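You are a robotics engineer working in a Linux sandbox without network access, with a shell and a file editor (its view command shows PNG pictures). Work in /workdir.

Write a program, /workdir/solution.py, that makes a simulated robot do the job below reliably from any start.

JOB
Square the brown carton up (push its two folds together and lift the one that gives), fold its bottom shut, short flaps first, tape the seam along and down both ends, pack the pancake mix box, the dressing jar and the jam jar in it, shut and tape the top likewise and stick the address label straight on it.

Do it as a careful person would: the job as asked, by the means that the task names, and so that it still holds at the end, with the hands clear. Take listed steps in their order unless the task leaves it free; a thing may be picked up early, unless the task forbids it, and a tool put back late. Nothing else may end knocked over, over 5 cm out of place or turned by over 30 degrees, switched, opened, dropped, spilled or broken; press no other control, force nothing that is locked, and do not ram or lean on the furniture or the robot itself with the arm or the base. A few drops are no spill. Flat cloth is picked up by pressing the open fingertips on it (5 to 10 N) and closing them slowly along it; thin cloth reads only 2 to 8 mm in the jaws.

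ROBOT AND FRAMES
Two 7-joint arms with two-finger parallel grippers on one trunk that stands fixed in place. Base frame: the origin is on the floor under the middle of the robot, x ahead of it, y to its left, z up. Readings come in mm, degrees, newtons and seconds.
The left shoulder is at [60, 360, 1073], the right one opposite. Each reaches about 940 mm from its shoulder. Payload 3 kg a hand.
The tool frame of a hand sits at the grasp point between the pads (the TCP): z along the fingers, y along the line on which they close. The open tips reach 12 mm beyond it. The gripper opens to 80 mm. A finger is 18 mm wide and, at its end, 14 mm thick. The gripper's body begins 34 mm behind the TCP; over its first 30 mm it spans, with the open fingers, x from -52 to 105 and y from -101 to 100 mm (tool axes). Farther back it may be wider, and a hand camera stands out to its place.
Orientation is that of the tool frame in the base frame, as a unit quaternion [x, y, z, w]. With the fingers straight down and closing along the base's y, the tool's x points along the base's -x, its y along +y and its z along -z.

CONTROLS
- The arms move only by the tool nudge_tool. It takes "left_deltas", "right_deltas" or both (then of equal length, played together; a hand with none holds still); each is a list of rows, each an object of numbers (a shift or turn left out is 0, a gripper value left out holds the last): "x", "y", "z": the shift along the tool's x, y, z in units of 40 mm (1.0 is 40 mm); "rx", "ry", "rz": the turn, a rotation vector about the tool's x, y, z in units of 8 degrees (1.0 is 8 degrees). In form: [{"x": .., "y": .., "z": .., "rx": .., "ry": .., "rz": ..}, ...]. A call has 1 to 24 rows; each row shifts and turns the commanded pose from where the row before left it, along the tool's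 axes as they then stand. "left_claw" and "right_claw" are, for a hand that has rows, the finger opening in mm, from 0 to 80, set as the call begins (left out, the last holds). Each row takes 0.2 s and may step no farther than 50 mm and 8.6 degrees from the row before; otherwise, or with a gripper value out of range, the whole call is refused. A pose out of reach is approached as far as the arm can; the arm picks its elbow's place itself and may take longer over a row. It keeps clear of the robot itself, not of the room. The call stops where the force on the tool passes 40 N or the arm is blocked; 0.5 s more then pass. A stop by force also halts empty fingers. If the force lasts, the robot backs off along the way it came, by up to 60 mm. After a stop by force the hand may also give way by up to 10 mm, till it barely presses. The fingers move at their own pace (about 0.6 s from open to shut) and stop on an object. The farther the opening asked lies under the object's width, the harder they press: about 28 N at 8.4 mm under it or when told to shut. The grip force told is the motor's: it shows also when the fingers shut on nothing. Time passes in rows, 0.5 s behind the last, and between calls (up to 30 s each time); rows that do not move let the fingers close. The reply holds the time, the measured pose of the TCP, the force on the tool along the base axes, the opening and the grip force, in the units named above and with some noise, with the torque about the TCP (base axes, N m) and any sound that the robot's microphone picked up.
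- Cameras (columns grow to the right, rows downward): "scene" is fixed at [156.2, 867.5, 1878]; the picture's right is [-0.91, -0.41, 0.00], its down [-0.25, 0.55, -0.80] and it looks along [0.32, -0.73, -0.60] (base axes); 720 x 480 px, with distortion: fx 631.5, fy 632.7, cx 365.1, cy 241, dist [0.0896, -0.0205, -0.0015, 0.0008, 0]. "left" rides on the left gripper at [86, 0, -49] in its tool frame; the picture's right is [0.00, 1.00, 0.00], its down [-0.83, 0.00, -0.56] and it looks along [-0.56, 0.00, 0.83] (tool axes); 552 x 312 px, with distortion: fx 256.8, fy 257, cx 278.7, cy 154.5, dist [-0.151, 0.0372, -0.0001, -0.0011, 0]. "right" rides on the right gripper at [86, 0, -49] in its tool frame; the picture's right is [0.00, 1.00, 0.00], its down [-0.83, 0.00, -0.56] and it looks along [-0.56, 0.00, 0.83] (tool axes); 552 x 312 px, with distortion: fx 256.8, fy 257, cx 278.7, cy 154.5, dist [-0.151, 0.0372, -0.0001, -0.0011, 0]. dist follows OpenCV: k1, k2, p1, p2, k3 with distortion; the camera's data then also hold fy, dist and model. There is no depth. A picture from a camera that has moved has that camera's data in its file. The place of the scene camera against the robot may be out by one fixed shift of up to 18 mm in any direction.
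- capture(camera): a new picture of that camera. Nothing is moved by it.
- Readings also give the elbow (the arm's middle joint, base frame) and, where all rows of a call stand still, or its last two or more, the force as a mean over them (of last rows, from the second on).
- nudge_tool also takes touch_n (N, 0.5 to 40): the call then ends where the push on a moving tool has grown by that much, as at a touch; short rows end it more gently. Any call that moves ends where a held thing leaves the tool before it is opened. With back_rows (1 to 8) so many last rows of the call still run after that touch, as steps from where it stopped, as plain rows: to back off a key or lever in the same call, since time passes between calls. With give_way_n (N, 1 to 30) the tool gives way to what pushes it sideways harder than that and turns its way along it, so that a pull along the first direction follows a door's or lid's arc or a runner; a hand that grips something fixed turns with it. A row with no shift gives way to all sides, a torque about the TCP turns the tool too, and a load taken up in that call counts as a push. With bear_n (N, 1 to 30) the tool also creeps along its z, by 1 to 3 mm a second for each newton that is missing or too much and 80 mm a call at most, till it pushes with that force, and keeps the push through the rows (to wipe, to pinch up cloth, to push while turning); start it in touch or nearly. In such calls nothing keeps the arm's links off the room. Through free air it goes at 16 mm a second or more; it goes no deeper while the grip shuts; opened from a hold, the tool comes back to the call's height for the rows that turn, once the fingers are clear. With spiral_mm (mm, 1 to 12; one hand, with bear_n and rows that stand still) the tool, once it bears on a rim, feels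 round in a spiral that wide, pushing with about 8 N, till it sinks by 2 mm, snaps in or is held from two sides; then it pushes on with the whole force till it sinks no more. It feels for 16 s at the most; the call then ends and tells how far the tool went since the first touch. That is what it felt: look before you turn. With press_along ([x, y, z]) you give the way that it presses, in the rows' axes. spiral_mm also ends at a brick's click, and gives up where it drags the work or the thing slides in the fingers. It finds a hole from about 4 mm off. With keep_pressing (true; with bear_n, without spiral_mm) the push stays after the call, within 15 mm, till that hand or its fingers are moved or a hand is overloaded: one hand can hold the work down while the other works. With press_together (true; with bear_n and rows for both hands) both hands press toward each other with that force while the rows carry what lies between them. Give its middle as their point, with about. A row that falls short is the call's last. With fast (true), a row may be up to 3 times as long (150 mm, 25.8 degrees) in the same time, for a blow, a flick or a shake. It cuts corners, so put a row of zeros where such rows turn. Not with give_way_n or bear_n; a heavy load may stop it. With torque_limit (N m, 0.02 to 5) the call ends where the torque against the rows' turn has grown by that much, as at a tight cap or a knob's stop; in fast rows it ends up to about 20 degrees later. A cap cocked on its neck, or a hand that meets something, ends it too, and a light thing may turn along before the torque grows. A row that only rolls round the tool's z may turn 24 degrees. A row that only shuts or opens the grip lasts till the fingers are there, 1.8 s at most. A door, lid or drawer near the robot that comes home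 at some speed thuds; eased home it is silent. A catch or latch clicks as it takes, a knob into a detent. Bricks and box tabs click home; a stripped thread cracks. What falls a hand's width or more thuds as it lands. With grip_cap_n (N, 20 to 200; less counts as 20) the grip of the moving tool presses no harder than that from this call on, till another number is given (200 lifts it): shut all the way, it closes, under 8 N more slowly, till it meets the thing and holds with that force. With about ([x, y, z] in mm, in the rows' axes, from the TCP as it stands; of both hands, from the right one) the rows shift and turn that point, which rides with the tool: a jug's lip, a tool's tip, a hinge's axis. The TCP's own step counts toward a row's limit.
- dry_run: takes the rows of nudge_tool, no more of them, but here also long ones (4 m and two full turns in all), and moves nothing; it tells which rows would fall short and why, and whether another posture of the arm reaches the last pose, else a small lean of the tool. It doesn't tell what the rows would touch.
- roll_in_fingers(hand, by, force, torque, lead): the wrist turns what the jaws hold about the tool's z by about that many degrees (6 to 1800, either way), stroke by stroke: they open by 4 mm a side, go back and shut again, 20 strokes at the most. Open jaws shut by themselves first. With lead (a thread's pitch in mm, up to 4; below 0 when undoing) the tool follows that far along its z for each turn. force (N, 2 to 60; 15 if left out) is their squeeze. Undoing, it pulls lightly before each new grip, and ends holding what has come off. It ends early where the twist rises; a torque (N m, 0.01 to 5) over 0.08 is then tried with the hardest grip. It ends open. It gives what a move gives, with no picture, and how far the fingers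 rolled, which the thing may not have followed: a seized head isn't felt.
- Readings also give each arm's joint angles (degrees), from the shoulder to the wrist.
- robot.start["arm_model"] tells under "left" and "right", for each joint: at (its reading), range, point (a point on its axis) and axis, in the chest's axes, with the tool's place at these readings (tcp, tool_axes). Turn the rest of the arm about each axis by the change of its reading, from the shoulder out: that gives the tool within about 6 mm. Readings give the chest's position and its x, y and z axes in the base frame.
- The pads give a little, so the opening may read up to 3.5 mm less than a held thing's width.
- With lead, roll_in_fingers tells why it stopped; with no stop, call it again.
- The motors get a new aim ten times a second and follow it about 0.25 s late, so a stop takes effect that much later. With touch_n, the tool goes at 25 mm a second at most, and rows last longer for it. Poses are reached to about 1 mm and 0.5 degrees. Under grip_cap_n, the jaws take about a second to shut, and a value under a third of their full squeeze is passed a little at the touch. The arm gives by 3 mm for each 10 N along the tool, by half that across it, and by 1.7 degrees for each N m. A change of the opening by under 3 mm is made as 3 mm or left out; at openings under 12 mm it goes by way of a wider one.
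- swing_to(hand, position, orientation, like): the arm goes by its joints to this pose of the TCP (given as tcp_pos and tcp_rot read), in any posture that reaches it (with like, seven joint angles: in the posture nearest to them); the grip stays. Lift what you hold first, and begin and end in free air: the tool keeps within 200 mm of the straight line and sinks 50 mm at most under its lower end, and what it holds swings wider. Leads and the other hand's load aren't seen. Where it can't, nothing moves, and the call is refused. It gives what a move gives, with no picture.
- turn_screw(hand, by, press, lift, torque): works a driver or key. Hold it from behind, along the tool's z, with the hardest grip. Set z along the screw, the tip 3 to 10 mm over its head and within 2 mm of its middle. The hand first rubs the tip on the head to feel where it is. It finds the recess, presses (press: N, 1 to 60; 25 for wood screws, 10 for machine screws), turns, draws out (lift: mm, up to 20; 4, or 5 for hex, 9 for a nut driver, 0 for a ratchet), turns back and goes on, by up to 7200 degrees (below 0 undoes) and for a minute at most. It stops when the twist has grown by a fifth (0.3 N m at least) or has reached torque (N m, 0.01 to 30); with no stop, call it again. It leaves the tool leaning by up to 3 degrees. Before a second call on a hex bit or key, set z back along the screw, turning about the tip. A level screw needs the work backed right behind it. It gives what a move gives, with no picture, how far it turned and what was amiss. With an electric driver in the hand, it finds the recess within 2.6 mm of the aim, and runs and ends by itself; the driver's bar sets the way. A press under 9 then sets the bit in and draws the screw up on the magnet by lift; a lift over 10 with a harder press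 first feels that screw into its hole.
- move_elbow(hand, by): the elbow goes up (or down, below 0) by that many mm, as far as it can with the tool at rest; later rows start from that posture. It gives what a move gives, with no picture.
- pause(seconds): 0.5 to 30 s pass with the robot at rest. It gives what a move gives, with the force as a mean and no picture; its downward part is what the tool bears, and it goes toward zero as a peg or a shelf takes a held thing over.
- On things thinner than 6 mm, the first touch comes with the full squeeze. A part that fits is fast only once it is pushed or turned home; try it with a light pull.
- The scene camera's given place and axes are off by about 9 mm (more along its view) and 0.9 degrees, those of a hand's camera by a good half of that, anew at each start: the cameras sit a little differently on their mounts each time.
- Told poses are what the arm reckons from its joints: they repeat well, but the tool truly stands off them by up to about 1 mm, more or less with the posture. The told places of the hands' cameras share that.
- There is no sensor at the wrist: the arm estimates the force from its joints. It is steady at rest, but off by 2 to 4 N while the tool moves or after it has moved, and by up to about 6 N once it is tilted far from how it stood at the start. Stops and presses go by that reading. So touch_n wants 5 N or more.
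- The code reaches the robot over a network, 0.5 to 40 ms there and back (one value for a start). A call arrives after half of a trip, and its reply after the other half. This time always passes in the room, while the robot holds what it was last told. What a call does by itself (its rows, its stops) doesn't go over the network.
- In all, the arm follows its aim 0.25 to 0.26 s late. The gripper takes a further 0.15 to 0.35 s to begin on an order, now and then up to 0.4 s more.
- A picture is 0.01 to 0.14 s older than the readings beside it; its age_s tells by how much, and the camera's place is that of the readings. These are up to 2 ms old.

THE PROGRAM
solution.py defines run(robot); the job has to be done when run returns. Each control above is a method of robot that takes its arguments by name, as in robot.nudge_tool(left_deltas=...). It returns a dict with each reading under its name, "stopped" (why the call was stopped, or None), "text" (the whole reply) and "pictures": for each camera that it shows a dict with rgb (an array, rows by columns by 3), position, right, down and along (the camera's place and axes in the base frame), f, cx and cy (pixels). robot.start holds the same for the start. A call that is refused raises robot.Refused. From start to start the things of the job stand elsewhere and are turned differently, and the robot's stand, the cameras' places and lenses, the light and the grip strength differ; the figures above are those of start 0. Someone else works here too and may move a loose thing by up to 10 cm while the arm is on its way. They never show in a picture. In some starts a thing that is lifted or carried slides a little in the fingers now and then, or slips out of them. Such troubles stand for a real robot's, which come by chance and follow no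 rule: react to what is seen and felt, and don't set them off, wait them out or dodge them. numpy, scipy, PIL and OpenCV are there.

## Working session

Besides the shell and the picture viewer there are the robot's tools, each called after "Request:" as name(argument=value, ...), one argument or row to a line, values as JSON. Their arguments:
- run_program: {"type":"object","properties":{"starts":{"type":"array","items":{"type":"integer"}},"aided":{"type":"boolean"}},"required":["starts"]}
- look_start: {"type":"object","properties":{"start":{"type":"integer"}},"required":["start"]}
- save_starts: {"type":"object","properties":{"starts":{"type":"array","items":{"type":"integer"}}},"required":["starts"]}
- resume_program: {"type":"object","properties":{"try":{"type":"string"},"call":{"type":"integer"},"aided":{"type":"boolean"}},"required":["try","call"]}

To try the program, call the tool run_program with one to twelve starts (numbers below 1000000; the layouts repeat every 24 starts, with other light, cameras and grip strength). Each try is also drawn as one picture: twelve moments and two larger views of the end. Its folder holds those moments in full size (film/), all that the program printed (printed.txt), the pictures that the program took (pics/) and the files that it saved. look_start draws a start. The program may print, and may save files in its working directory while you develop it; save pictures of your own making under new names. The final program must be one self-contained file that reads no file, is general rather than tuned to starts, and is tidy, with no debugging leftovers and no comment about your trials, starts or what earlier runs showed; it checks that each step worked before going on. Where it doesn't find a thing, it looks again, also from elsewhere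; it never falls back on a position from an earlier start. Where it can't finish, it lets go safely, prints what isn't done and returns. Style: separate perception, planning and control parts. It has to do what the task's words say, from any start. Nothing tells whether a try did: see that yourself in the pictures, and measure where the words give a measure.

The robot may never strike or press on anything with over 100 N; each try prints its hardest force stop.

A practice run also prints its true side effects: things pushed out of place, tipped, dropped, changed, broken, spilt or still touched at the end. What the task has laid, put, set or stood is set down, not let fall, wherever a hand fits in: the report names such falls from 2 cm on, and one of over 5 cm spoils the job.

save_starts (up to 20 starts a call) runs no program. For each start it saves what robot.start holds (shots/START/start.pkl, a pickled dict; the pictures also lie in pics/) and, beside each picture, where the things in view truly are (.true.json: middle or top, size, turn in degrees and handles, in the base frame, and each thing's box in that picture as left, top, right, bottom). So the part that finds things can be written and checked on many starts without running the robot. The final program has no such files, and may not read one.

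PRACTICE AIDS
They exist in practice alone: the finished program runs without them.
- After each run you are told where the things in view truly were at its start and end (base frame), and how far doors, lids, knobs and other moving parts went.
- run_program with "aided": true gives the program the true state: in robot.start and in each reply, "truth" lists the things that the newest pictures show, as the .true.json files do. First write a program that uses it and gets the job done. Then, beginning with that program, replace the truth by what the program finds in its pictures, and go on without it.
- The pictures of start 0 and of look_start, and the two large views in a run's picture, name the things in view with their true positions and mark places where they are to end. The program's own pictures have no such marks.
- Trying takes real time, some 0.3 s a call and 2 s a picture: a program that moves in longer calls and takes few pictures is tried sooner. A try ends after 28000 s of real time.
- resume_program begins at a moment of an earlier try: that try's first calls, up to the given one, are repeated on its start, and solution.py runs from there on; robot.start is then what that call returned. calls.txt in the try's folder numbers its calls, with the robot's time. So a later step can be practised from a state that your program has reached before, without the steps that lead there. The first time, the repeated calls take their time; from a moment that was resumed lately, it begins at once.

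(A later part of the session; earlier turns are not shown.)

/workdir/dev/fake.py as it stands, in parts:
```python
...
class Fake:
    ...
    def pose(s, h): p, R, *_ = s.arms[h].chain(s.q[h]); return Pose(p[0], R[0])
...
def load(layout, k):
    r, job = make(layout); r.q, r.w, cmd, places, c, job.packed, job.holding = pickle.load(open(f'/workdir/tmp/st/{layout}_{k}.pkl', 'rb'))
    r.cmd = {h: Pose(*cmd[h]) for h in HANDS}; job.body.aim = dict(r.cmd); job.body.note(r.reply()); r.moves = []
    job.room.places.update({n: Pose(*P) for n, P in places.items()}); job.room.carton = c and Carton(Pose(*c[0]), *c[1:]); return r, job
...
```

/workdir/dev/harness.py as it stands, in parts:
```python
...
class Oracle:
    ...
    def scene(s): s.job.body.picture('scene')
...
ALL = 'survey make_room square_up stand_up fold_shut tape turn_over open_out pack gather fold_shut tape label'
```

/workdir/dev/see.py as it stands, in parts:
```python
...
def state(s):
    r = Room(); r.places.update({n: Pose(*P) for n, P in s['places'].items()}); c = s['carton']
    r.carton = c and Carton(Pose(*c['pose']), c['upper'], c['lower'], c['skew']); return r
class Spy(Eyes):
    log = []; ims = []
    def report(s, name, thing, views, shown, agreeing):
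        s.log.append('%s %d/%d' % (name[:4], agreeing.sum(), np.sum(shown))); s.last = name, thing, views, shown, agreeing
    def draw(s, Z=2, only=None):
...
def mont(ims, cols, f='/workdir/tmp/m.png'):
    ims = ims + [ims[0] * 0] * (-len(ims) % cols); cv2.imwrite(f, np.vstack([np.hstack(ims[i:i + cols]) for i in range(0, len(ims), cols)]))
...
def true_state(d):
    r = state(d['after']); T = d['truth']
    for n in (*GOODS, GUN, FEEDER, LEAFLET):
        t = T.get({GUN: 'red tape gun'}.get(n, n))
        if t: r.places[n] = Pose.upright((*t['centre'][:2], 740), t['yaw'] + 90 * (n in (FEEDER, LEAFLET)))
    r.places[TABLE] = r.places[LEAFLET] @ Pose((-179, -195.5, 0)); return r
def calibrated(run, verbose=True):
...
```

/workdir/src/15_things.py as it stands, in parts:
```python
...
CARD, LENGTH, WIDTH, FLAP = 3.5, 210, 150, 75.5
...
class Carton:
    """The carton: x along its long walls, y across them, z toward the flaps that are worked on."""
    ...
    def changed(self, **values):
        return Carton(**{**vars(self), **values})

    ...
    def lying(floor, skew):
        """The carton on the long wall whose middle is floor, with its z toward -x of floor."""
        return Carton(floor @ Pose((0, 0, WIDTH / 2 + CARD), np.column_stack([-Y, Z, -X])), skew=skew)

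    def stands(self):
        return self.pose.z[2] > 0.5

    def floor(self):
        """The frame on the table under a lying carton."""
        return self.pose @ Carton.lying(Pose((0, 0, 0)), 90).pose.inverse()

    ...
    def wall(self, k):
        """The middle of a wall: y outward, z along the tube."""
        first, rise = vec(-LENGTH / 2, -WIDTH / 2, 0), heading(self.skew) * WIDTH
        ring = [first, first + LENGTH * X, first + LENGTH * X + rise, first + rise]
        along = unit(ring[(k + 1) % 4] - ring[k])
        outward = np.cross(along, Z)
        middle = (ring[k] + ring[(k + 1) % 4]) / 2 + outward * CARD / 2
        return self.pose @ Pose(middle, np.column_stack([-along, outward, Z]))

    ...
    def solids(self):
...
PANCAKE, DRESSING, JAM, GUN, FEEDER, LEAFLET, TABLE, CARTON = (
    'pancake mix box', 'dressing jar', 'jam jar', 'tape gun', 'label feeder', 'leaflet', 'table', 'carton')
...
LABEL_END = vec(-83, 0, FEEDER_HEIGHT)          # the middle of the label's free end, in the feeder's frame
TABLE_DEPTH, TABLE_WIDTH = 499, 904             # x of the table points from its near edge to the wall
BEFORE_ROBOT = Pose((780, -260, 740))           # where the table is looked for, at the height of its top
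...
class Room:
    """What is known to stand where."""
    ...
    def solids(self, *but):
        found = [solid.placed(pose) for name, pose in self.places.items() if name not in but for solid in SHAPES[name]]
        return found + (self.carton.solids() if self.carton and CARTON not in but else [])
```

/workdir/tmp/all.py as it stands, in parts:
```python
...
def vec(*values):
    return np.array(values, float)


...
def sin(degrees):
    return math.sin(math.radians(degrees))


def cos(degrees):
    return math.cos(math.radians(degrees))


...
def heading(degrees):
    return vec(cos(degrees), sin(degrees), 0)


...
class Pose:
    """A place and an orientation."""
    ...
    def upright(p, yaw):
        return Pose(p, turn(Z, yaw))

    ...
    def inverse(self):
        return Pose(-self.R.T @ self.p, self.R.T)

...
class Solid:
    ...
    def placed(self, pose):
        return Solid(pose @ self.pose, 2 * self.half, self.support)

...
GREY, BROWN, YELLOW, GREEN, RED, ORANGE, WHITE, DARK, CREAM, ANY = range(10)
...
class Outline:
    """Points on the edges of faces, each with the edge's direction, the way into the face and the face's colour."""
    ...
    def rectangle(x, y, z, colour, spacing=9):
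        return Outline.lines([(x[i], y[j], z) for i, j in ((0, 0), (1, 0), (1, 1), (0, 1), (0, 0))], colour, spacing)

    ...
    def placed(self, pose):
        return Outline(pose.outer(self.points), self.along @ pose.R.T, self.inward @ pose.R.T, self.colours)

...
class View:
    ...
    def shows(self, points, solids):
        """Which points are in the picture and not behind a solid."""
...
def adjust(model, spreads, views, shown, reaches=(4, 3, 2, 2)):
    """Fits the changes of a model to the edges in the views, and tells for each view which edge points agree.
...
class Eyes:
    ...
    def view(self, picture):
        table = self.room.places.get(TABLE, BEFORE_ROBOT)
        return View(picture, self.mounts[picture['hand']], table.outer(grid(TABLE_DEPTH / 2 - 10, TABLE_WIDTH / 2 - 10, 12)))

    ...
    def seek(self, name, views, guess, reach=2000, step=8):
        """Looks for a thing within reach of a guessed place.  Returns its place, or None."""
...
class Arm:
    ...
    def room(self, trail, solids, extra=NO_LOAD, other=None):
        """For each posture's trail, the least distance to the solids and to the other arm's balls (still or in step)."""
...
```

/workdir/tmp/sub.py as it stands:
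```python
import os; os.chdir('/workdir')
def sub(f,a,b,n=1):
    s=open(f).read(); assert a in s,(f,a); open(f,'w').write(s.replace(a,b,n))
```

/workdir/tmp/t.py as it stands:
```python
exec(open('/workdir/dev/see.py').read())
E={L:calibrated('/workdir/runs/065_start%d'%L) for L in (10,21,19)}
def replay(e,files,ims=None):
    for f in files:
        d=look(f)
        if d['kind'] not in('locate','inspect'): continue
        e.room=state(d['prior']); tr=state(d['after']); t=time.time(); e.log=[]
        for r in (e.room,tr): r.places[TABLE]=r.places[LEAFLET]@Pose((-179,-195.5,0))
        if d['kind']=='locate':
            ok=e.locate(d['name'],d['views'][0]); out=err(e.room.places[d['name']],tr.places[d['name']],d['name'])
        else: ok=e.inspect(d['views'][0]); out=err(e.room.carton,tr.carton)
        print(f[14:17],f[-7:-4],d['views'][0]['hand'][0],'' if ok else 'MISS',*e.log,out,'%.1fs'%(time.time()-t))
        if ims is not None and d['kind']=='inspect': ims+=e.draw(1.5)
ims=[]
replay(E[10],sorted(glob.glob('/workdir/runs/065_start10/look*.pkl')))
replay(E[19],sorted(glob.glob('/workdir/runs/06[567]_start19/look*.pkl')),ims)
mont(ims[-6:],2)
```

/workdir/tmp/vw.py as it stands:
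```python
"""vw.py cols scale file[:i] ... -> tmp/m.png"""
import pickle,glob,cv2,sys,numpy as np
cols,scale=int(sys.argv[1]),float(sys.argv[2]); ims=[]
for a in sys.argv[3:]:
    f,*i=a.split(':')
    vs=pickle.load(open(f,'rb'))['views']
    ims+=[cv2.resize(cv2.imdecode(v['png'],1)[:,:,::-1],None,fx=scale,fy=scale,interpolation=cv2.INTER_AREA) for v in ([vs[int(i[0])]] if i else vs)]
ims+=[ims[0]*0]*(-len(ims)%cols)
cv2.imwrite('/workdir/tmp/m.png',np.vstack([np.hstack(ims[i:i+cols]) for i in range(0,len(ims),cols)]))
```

```bash
cd /workdir; cat > tmp/t1.py <<'E'
exec(open('/workdir/dev/see.py').read())
ims=[]
for L in (10,21,19):
    run='/workdir/runs/065_start%d'%L
    d = next(d for d in map(look, sorted(glob.glob(run + '/look*.pkl'))[:3]) if d['kind'] == 'calibrate')
    e=Spy(Room()); t=e.seek(TABLE,[e.view(p) for p in d['views'][:3]],BEFORE_ROBOT,330,36)
    print(L,t.p,t.yaw,d['truth'].get('leaflet'), list(d['truth']))
    ims+=e.draw(1)
mont(ims,3)
E
python3 tmp/t1.py
```

```text
10 [ 793.9 -316.4  740. ] -0.31778795114463887 {'name': 'leaflet', 'centre': [960.0, -99.0, 885.0], 'size': [420.0, 136.0, 290.0], 'yaw': -87.0, 'tilt': 0, 'foot_top_z': [740.0, 1030.0]} ['brown carton', 'pancake mix box', 'brown carton inside', 'dressing jar', 'jam jar', 'address label', 'brown carton left bottom flap', 'brown carton front bottom flap', 'brown carton back bottom flap', 'label feeder', 'brown carton back wall', 'brown carton left wall', 'brown carton back top flap', 'brown carton left top flap', 'brown carton front top flap', 'red tape gun', 'leaflet']
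21 [ 789.3 -311.   740. ] 0.7548823380164899 {'name': 'leaflet', 'centre': [956.0, -96.0, 885.0], 'size': [420.0, 136.0, 290.0], 'yaw': -90.0, 'tilt': 0, 'foot_top_z': [740.0, 1030.0]} ['pancake mix box', 'brown carton inside', 'dressing jar', 'jam jar', 'address label', 'brown carton left bottom flap', 'brown carton front bottom flap', 'brown carton back bottom flap', 'brown carton right bottom flap', 'brown carton left wall', 'brown carton back wall', 'label feeder', 'brown carton left top flap', 'brown carton back top flap', 'brown carton front top flap', 'leaflet', 'red tape gun']
19 [ 782.6 -313.5  740. ] 0.06211683193261716 {'name': 'leaflet', 'centre': [971.0, -120.0, 885.0], 'size': [420.0, 136.0, 290.0], 'yaw': -90.0, 'tilt': 0, 'foot_top_z': [740.0, 1030.0]} ['brown carton', 'pancake mix box', 'brown carton inside', 'dressing jar', 'jam jar', 'address label', 'brown carton back bottom flap', 'brown carton right bottom flap', 'brown carton front bottom flap', 'brown carton left bottom flap', 'brown carton back wall', 'label feeder', 'brown carton left wall', 'brown carton left top flap', 'brown carton front top flap', 'leaflet', 'brown carton back top flap', 'red tape gun']
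```

View /workdir/tmp/m.png

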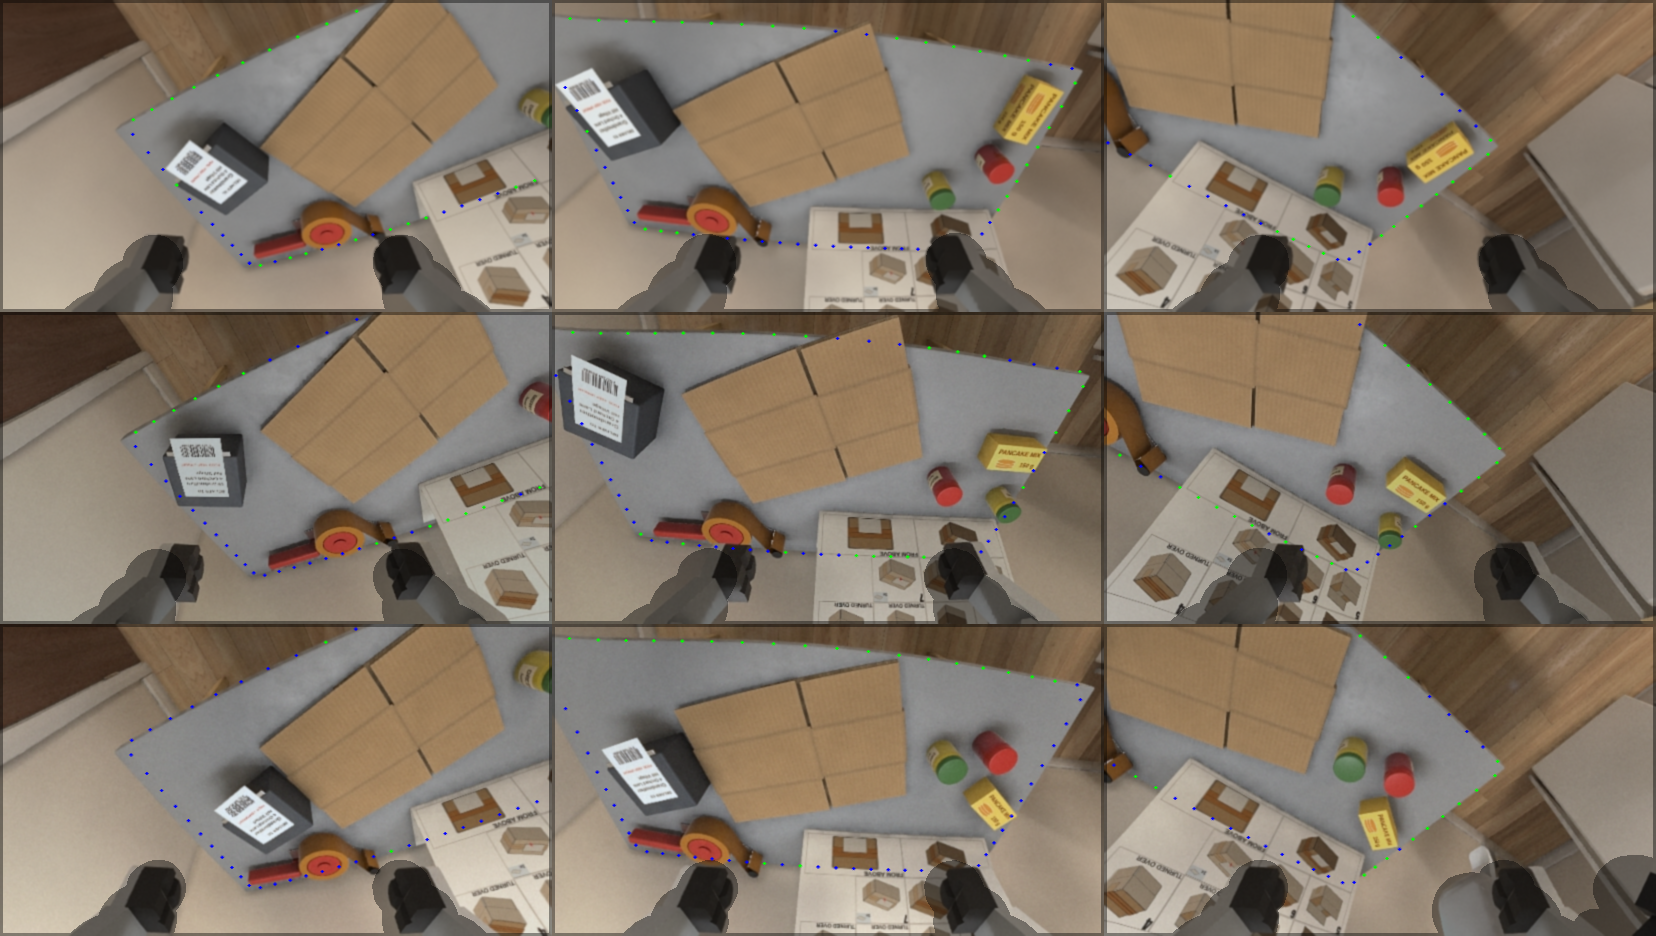

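```bash
cd /workdir; cat > tmp/t1.py <<'E'
exec(open('/workdir/dev/see.py').read())
ims=[]
for L in (10,21,19):
    run='/workdir/runs/065_start%d'%L
    d = next(d for d in map(look, sorted(glob.glob(run + '/look*.pkl'))[:3]) if d['kind'] == 'calibrate')
    e=calibrated(run,False); views=[e.view(p) for p in d['views']]; cams=[v.camera for v in views]
    def out(c):
        a=Outline.rectangle((-250,250),(-470,470),0,GREY,20); p=a.points*(1+c[3]/500,1+c[4]/940,1)
        return Outline(p,a.along,a.inward,a.colours).placed(Pose.upright((790+c[0],-315+c[1],740),c[2]))
    shown=[v.shows(out(np.zeros(5)).points,e.room.solids(TABLE)) for v in views]
    c,ag=adjust(lambda c:(out(c),cams),(30,30,3,30,50),views,shown,(10,8,6,4,3,2,2))
    print(L,790+c[0],-315+c[1],c[2],500+c[3],940+c[4],ag.sum(),np.sum(shown))
    e.report('all',out(c),views,shown,ag); ims+=e.draw(1)[:3]
mont(ims,3)
E
python3 tmp/t1.py
```

```text
10 793.0539902566933 -330.3446729245391 0.01966063657265315 498.8205174627259 936.5622497154882 250 295
21 791.2647986923666 -330.3085706441652 0.030338725440040713 498.83539920778134 933.6543430218276 251 297
19 791.7425587662082 -331.78979836604185 -0.03067689795861152 498.9206252795878 934.7762418732598 254 295
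```

View /workdir/tmp/m.png

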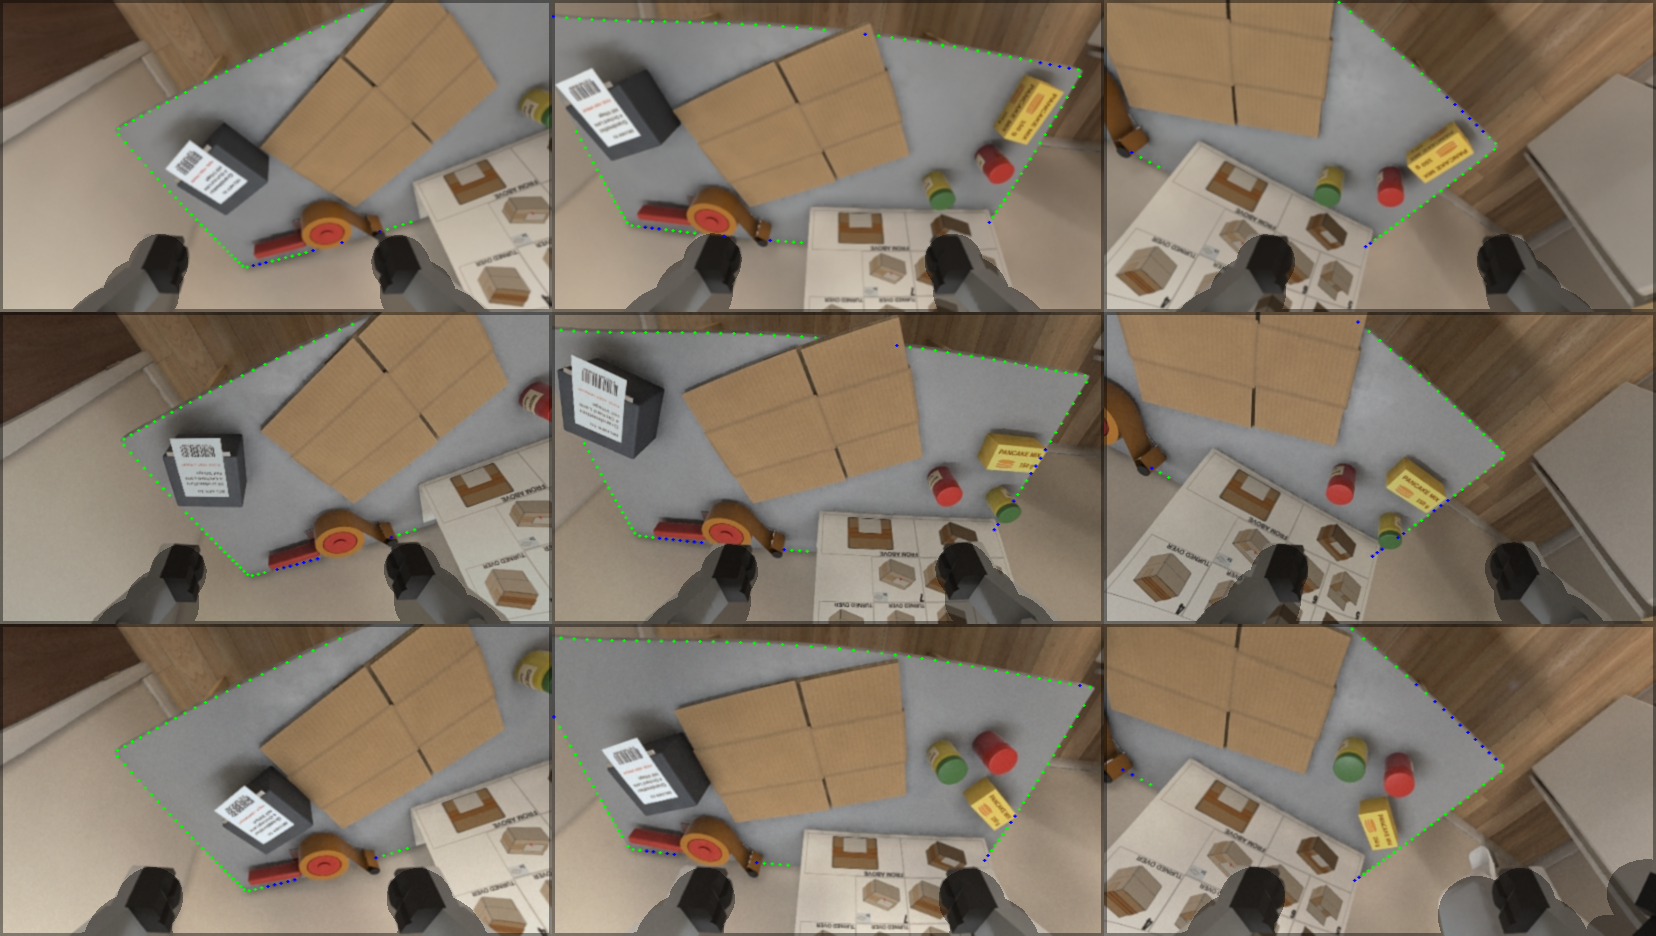

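```bash
cd /workdir; sed -i 's/TABLE_DEPTH, TABLE_WIDTH = 499, 904 /TABLE_DEPTH, TABLE_WIDTH = 499, 935 /' src/15_things.py; cat > tmp/t1.py <<'E'
exec(open('/workdir/dev/see.py').read())
import json
for L in range(24):
    s=pickle.load(open('/workdir/shots/%d/start.pkl'%L,'rb')); p=dict(s['pictures']['scene'],hand='right',hiding=np.zeros((0,4)))
    e=Spy(Room()); e.log=[]; t=e.seek(TABLE,[e.view(p)],BEFORE_ROBOT,330,36)
    tr={x['name']:x for x in json.load(open(glob.glob('/workdir/shots/%d/pics/*scene.true.json'%L)[0]))} if 0 else {}
    th=e.last[1]
    print(L,th.p[:2],round(th.yaw,1),e.log)
E
python3 tmp/t1.py; grep -n "TABLE\|LEAFLET" dev/fake.py
```

```text
0 [ 793.8 -338.5] 0.1 ['tabl 32/64']
1 [ 621.4 -247.4] -3.7 ['tabl 17/46']
2 [ 783.4 -334.4] 0.1 ['tabl 29/55']
3 [ 660.2 -317.8] 4.8 ['tabl 10/48']
4 [ 783.1 -183.8] 46.2 ['tabl 32/55']
5 [661.5 -64.7] -1.5 ['tabl 19/64']
6 [ 795.9 -145.3] 44.2 ['tabl 26/51']
7 [ 805.7 -321.7] 0.2 ['tabl 36/61']
8 [ 790.5 -228.6] 0.5 ['tabl 24/63']
9 [ 793.4 -324.5] -0.2 ['tabl 22/53']
10 [ 808.8 -321.9] 0.0 ['tabl 47/64']
11 [ 807.4 -335.8] -0.1 ['tabl 34/55']
12 [1015.8 -303.8] 1.4 ['tabl 13/64']
13 [ 817.  -179.6] 45.9 ['tabl 29/46']
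14 [ 775.4 -314.2] 0.3 ['tabl 39/56']
15 [ 804.3 -317.2] 0.8 ['tabl 31/64']
16 [ 765. -352.] -0.8 ['tabl 41/64']
17 [ 792.5 -303.8] 0.5 ['tabl 36/56']
18 [ 764.7 -328. ] -0.3 ['tabl 30/49']
19 [ 779.7 -330.4] 0.2 ['tabl 39/64']
20 [ 801.8 -298.8] 0.1 ['tabl 25/64']
21 [ 783.1 -346.7] 0.1 ['tabl 43/61']
22 [ 770.  -285.9] 0.5 ['tabl 34/63']
23 [ 808.9 -343.5] 0.3 ['tabl 28/59']
59:        P.update({TABLE: Pose((792, -315.5, 740)), LEAFLET: Pose((971, -120, 740)), GUN: Pose.upright((917, -606, 740), 90)})
61:        for n, k in [(GUN, 'red tape gun'), (LEAFLET, LEAFLET)] + [(g, g) for g in GOODS]:
62:            if k in T: P[n] = Pose.upright((*T[k]['centre'][:2], 740), 0 if 'jar' in n else T[k]['yaw'] + 90 * (n == LEAFLET))
63:        P[TABLE] = P[LEAFLET] @ Pose((-179, -195.5, 0))
83:            d = np.min([(x.distance(mid) - rad)[:, :len(rad) - len(extra) * x.support] for x in S if not x.support or len(S) == 1] or [np.full((1, 1), 999)], axis=0) if n != TABLE else (S[0].distance(mid) - rad)[:, :len(rad) - len(extra)]
```

```bash
cd /workdir
python3 - <<'E'
exec(open('/workdir/tmp/sub.py').read())
sub('dev/fake.py',"Pose((792, -315.5, 740))","Pose((792, -331, 740))")
sub('dev/fake.py',"        P[TABLE] = P[LEAFLET] @ Pose((-179, -195.5, 0))\n","")
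sub('dev/see.py',"r.places[LEAFLET] @ Pose((-179, -195.5, 0))","Pose((792, -331, 740))")
sub('tmp/t.py',"r.places[LEAFLET]@Pose((-179,-195.5,0))","Pose((792,-331,740))")
E
cat dev/fake.py; for r in 055 056 057 058 059 060 061 062 064 066 067; do echo $r $(ls runs/${r}_*/look*.pkl 2>/dev/null | wc -l); done
```

```text
"""kinematic stand-in: python3 dev/fake.py layout [steps]"""
import sys, glob, pickle, json, time, traceback
exec(compile(''.join(open(f).read() for f in sorted(glob.glob('/workdir/src/*.py'))), '/workdir/tmp/all.py', 'exec'))
open('/workdir/tmp/all.py', 'w').write(''.join(open(f).read() for f in sorted(glob.glob('/workdir/src/*.py'))))
np.set_printoptions(precision=0, suppress=True, linewidth=200)
class Fake:
    class Refused(Exception): pass
    def __init__(s, layout):
        s.start = d = pickle.load(open(f'/workdir/shots/{layout}/start.pkl', 'rb'))
        chest = Pose(d['chest position'], np.array(d['chest axes'], float).T)
        s.arms = {h: Arm(d['arm_model'][h], chest) for h in HANDS}
        s.q = {h: np.array([d[h + '_joint angles']], float) for h in HANDS}; s.w = {h: 80. for h in HANDS}
        s.cmd = {h: s.pose(h) for h in HANDS}; s.t = 0; s.calls = 0; s.reset(); s.start.update(s.reply())
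    def reset(s): s.margin = {h: (99, 0) for h in HANDS}; s.gap = 999; s.room = {h: (999, '') for h in HANDS}; s.swings = 0
    def pose(s, h): p, R, *_ = s.arms[h].chain(s.q[h]); return Pose(p[0], R[0])
    def reply(s):
        r = dict(stopped=None, text='heard: snap', clock=s.t); s.calls += 1
        for h in HANDS:
            P = s.pose(h); v = to_rotvec(P.R); a = np.linalg.norm(v) + 1e-12
            r.update({h + '_tcp_pos': P.p, h + '_tcp_rot': [*(v / a * math.sin(a / 2)), math.cos(a / 2)], h + '_contact_force': [0, 0, 0], h + '_width': s.w[h], h + '_joint angles': s.q[h][0]})
        return r
    def watch(s):
        B = {h: s.arms[h].balls(s.q[h], s.job.mover.loads[h]) for h in HANDS}
        (a, ra), (b, rb) = B['left'], B['right']
        D = np.linalg.norm(a[0][:, None] - b[0][None], axis=2) - ra[:, None] - rb[None]
        if D.min() < s.gap: s.gap = D.min(); s.where = [f.lineno for f in traceback.extract_stack() if f.filename.endswith('all.py')][:2], [int(i) for i in np.unravel_index(D.argmin(), D.shape)]
        for h in HANDS:
            m = np.minimum(s.q[h] - s.arms[h].limits[:, 0], s.arms[h].limits[:, 1] - s.q[h])[0]; s.margin[h] = min(s.margin[h], (round(m.min()), int(m.argmin()) + 1))
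            n = 6 + len(HAND_BALLS)
            for name, P in s.job.room.places.items():
                s.room[h] = min(s.room[h], (round(float(clearance(B[h][0][0][:n], [x.placed(P) for x in SHAPES[name]], B[h][1][:n]))), name[:5]))
    def nudge_tool(s, **k):
        hs = [h for h in HANDS if h + '_deltas' in k]
        for h in hs: s.w[h] = k.get(h + '_claw', s.w[h])
        for i in range(len(k[hs[0] + '_deltas'])):
            for h in hs:
                r = k[h + '_deltas'][i]; g = lambda n: r.get(n, 0)
                s.cmd[h] = s.cmd[h] @ Pose(vec(g('x'), g('y'), g('z')) * 40, from_rotvec(np.radians(vec(g('rx'), g('ry'), g('rz')) * 8)))
                for _ in range(3): s.q[h] = np.clip(s.arms[h].nearer(s.q[h], s.cmd[h])[0], s.arms[h].limits[:, 0] - [0, 0, 0, 6, 0, 0, 0], s.arms[h].limits[:, 1])
            s.t += 0.2
            if i % 2 == 0 or i == len(k[hs[0] + '_deltas']) - 1: s.watch()
        s.t += 0.6; return s.reply()
    def swing_to(s, hand, position, orientation, like):
        *ax, w = orientation; n = np.linalg.norm(ax) + 1e-12
        s.cmd[hand] = Pose(position, from_rotvec(np.array(ax) / n * 2 * math.atan2(n, w))); s.q[hand] = np.array([like]); s.t += 4; s.swings += 1; return s.reply()
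    def dry_run(s, **k): return dict(text='')
    def pause(s, seconds): s.t += seconds; return s.reply()
    def capture(s, camera): return dict(s.reply(), pictures={camera: {}})
def truth(layout):
    T = {}
    for f in glob.glob(f'/workdir/shots/{layout}/pics/*true.json') + glob.glob(f'/workdir/runs/005_start{layout}/truth.json') + glob.glob(f'/workdir/dev/truth{layout}.json'):
        d = json.load(open(f))
        for t in d if isinstance(d, list) else d['things']: T[t['name']] = t
    return T
class FakeEyes:
    def __init__(s, room, layout): s.room, s.layout = room, layout
    def survey(s, views):
        T = truth(s.layout); P = s.room.places
        P.update({TABLE: Pose((792, -331, 740)), LEAFLET: Pose((971, -120, 740)), GUN: Pose.upright((917, -606, 740), 90)})
        L = T['address label']; P[FEEDER] = Pose.upright(vec(*L['centre'][:2], 740) + heading(L['yaw'] + 90) * 26, L['yaw'] + 90)
        for n, k in [(GUN, 'red tape gun'), (LEAFLET, LEAFLET)] + [(g, g) for g in GOODS]:
            if k in T: P[n] = Pose.upright((*T[k]['centre'][:2], 740), 0 if 'jar' in n else T[k]['yaw'] + 90 * (n == LEAFLET))
        t = T['brown carton inside']; s.room.carton = Carton.lying(Pose.upright(vec(*t['top'][:2], 740) + heading(t['yaw'] + 90) * 45, t['yaw'] + 90), 2)
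        return True
    def calibrate(s, views): s.n = len(views)
    def locate(s, name, view): return True
    def inspect(s, view): return True
def expect(condition, complaint):
    if not condition and any(w in complaint for w in ('reach',)): raise Trouble(complaint)
def lab(*a): pass
note = lab
def why(job, hand, path, handled=(), extra=NO_LOAD, q=None):
    arm = job.mover.arms[hand]; q = arm.postures(path[0]) if q is None else q
    if not len(q): print('   no posture at', path[0].p); return
    trail, margin = arm.follow(q, path)
    for i in np.argsort(-margin)[:3]:
        tr = trail[:, i]; m = np.minimum(tr - arm.limits[:, 0], arm.limits[:, 1] - tr); k, j = np.unravel_index(m.argmin(), m.shape)
        mid, rad = arm.balls(tr, extra); out = []
        things = {n: [x.placed(P) for x in SHAPES[n]] for n, P in job.room.places.items()}; things[CARTON] = job.room.carton.solids()
        for n, S in things.items():
            if n in handled: continue
            d = np.min([(x.distance(mid) - rad)[:, :len(rad) - len(extra) * x.support] for x in S if not x.support or len(S) == 1] or [np.full((1, 1), 999)], axis=0) if n != TABLE else (S[0].distance(mid) - rad)[:, :len(rad) - len(extra)]
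            a, b = np.unravel_index(d.argmin(), d.shape)
            if d.min() < 15: out.append('%s %.0f step %d ball %d' % (n, d.min(), a, b))
        print('   q', q[i], 'arm %.0f' % arm.room(tr[:, None], [], extra, job.mover.other_arm(hand))[0], 'margin %.0f j%d at %d/%d' % (margin[i], j + 1, k, len(tr)), out)
_reach = Mover.reach
def reach(self, hand, path, handled=(), claw=None, step=45, beside=None, later=()):
    try: return _reach(self, hand, path, handled, claw, step, beside, later)
    except Trouble:
        job = self.body.robot.job; ex = np.vstack([self.loads[hand], finger_balls(self.body.opening(hand))])
        if len(path) > 1 or '-v' in sys.argv:
            print('  no way', hand, self.body.aim[hand].p, '->', path[0].p, 'other gap', len(self.arms[hand].postures(path[0])) and self.arms[hand].room(self.arms[hand].postures(path[0])[None], [], ex, self.other_arm(hand)).max(initial=-999)); why(job, hand, list(path), handled, ex); why(job, hand, list(path)[:1] * 2, (), ex)
            if '-v' in sys.argv:
                R = Routes(self.arms[hand], self.body.joints(hand), self.body.aim[hand], self.room.solids(), ex, self.other_arm(hand)); print('  from', R.q)
                for hgt in (1040,):
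                    lifted, hover = (pose.at_height(max(hgt, pose.p[2])) for pose in (R.start, path[0]))
                    for cr in R.direct(lifted, hover): why(job, hand, [R.start] + cr + list(path), (), ex, R.q)
        raise
Mover.reach = reach
def make(layout):
    robot = Fake(layout); job = robot.job = Job(robot, 1); job.eyes = FakeEyes(job.room, layout); return robot, job
STEPS = 'survey make_room square_up stand_up fold_shut tape turn_over open_out pack gather fold_shut tape label'.split()
_carry = Job.carry
def carry(job, name, plan):
    _carry(job, name, plan); job.body.robot.moves.append(name[0] + ('' if job.room.places[name].p[2] < 742 else '*'))
Job.carry = carry
def save(job, layout, k):
    r = job.body.robot; pk = lambda P: (P.p, P.R); c = job.room.carton
    pickle.dump((r.q, r.w, {h: pk(r.cmd[h]) for h in HANDS}, {n: pk(P) for n, P in job.room.places.items()}, c and (pk(c.pose), c.upper, c.lower, c.skew), job.packed, job.holding), open(f'/workdir/tmp/st/{layout}_{k}.pkl', 'wb'))
def load(layout, k):
    r, job = make(layout); r.q, r.w, cmd, places, c, job.packed, job.holding = pickle.load(open(f'/workdir/tmp/st/{layout}_{k}.pkl', 'rb'))
    r.cmd = {h: Pose(*cmd[h]) for h in HANDS}; job.body.aim = dict(r.cmd); job.body.note(r.reply()); r.moves = []
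    job.room.places.update({n: Pose(*P) for n, P in places.items()}); job.room.carton = c and Carton(Pose(*c[0]), *c[1:]); return r, job
if __name__ == '__main__':
    quiet = '-q' in sys.argv
    for arg in [a for a in sys.argv[1:] if a[0] != '-']:
        layout, first, last = ([int(a) for a in arg.split(':')] + [0, 99])[:3] if ':' not in arg else ([int(a) for a in arg.split(':')] * 1 + [int(arg.split(':')[1])])[:3]
        robot, job = load(layout, first) if first else make(layout)
        for k, name in list(enumerate(STEPS))[first:last + 1]:
            save(job, layout, k); layout_ = layout
            robot.reset(); t = time.time(); robot.moves = getattr(robot, 'moves', [])
            try: getattr(job, name)()
            except Trouble as e:
                print('%d:%d' % (layout, k), name, 'TROUBLE', e, [(f.name, f.lineno) for f in traceback.extract_tb(e.__traceback__)[1:]]); break
            bad = min(m[0] for m in robot.margin.values()) < 10 or robot.gap < -2 or min(r[0] for r in robot.room.values()) < -1
            if bad or not quiet: print('%d:%d' % (layout, k), '%-9s t%4.0f n%3d cpu%3.0f swings %d gap %3.0f' % (name, robot.t, robot.calls, time.time() - t, robot.swings, robot.gap), *robot.margin.values(), *robot.room.values(), robot.where if robot.gap < 5 else '')
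        print(layout, 'end', round(robot.t), robot.calls, *robot.moves)
055 7
056 0
057 11
058 5
059 0
060 3
061 13
062 0
064 0
066 5
067 1
```

```bash
cd /workdir; python3 - <<'E'
exec(open('/workdir/tmp/sub.py').read())
f='src/15_things.py'
sub(f,"""        return Carton(floor @ Pose((0, 0, WIDTH / 2 + CARD), np.column_stack([-Y, Z, -X])), skew=skew)
""","""        return Carton(floor @ Pose((0, -cos(skew) * WIDTH / 2, sin(skew) * WIDTH / 2 + CARD), np.column_stack([-Y, Z, -X])), skew=skew)

    def sheared(self, skew):
        return self.changed(skew=skew) if self.stands() else Carton.lying(self.floor(), skew)
""")
sub(f,"Carton.lying(Pose((0, 0, 0)), 90).pose.inverse()","Carton.lying(Pose((0, 0, 0)), self.skew).pose.inverse()")
sub(f,"""        first, rise = vec(-LENGTH / 2, -WIDTH / 2, 0), heading(self.skew) * WIDTH
        ring = [first, first + LENGTH * X, first + LENGTH * X + rise, first + rise]
""","""        ring = [X * x * LENGTH / 2 + heading(self.skew) * y * WIDTH / 2 for x, y in ((-1, -1), (1, -1), (1, 1), (-1, 1))]
""")
sub('dev/see.py',"""    r.carton = c and Carton(Pose(*c['pose']), c['upper'], c['lower'], c['skew']); return r""",
"""    r.carton = c and Carton(Pose(*c['pose']), c['upper'], c['lower'], c['skew'])
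    if c and not s.get('centred') and not r.carton.stands(): r.carton = Carton.lying(r.carton.changed(skew=90).floor(), c['skew'])
    return r""")
E
grep -n "\.pose" src/40_plans.py src/45_choices.py src/60_job.py | grep -n "carton\|now\|Carton" | head -50; python3 tmp/vw.py 3 1 runs/066_start19/look00{1,2,3,4,5}.pkl runs/055_start11/look00{1,2,3,4}.pkl; cat runs/066_start19/printed.txt | tail -20
```

```text
1:src/40_plans.py:70:        poses.append(Pose(middle, turn(Z, swivel * ramp(share, (0.1, 1), (0, 1))) @ turn(floor.y, tip) @ carton.pose.R))
2:src/40_plans.py:79:    edge = carton.flap(wall, min(angle, 90)).at(0, CARD / 2, FLAP) + carton.pose.y * 15 - inward * 6
3:src/40_plans.py:81:    return Pose.touching(edge - Z * sunk, leaning(carton.pose.y, 28), TIP_FAR_SIDE)
4:src/40_plans.py:95:    return Pose.touching(carton.pose.at(0, 15, SHORT_HINGE + CARD / 2 - 0.5), leaning(carton.pose.y, 28), TIP_FAR_SIDE)
5:src/40_plans.py:101:    box, wall = carton.pose, LONG_WALLS[hand]
6:src/40_plans.py:152:    return [(carton.pose, halfway, quarter_turn(carton.pose, halfway, ON_FLAPS, end)),
7:src/45_choices.py:123:        if flat is not None or now.pose.p[2] > upright.pose.p[2] + 20:
8:src/45_choices.py:229:        box = self.room.carton.pose
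12:src/60_job.py:194:        paths = ([pinch.moved(carton.pose.z * 45)] + riding(pinch, [carton.pose] + poses)
13:src/60_job.py:232:        above = [fold[0].raised(20).moved(carton.pose.y * 60), fold[0].raised(20), fold[0].raised(9)]
14:src/60_job.py:251:        turns, apart = turning_over(carton, site), squeeze(carton.pose, 0, -25)
15:src/60_job.py:261:            if first is carton.pose:
16:src/60_job.py:290:        beside = {hand: pose.moved(carton.pose.y * SIDES[hand] * 22) for hand, pose in pairs[0].items()}
[ 630. -325.  740.] [ 630.  -340.   862.9] [ 630.  -339.7  862.4]
at 133 [-1.4  1.2  4.8] [135.0] [628.0, -329.0, 742.0]
held [-1.4  1.2  4.4] [135.0] [628.0, -329.0, 742.0]
back [0.6 1.9 5.4] [77.1] [628.0, -327.0, 742.0]
later [0.7 1.9 5.5] [77.1] [628.0, -327.0, 742.0]
again [-2.7 -3.8  6.2] [135.0] [628.0, -330.0, 742.0]
back [0.4 1.8 4.7] [77.8] [628.0, -329.0, 742.0]
  t195 carton [ 628.  -329.   818.5] yaw 0.0 [0 0 0 0] 77.8
== stand_up 195
  skew right wall 80.7
  t229 carton [ 670. -219.  866.] yaw 0.0 [ 0.1  0.  -0.  -0. ] 90
== fold_shut 229
  skew right wall 87.7
  t258 carton [ 670.8 -218.5  866. ] yaw -4.6 [ 0.1 56.1 -1.5 -0. ] 90
  skew right wall 87.9
  t286 carton [ 670.8 -215.5  866. ] yaw -4.6 [ 0.8 56.1 -1.4 55. ] 90
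  skew back wall 92.4
  t344 carton [ 672.2 -212.9  866. ] yaw -4.6 [90.3 90.  90.3 90. ] 90
```

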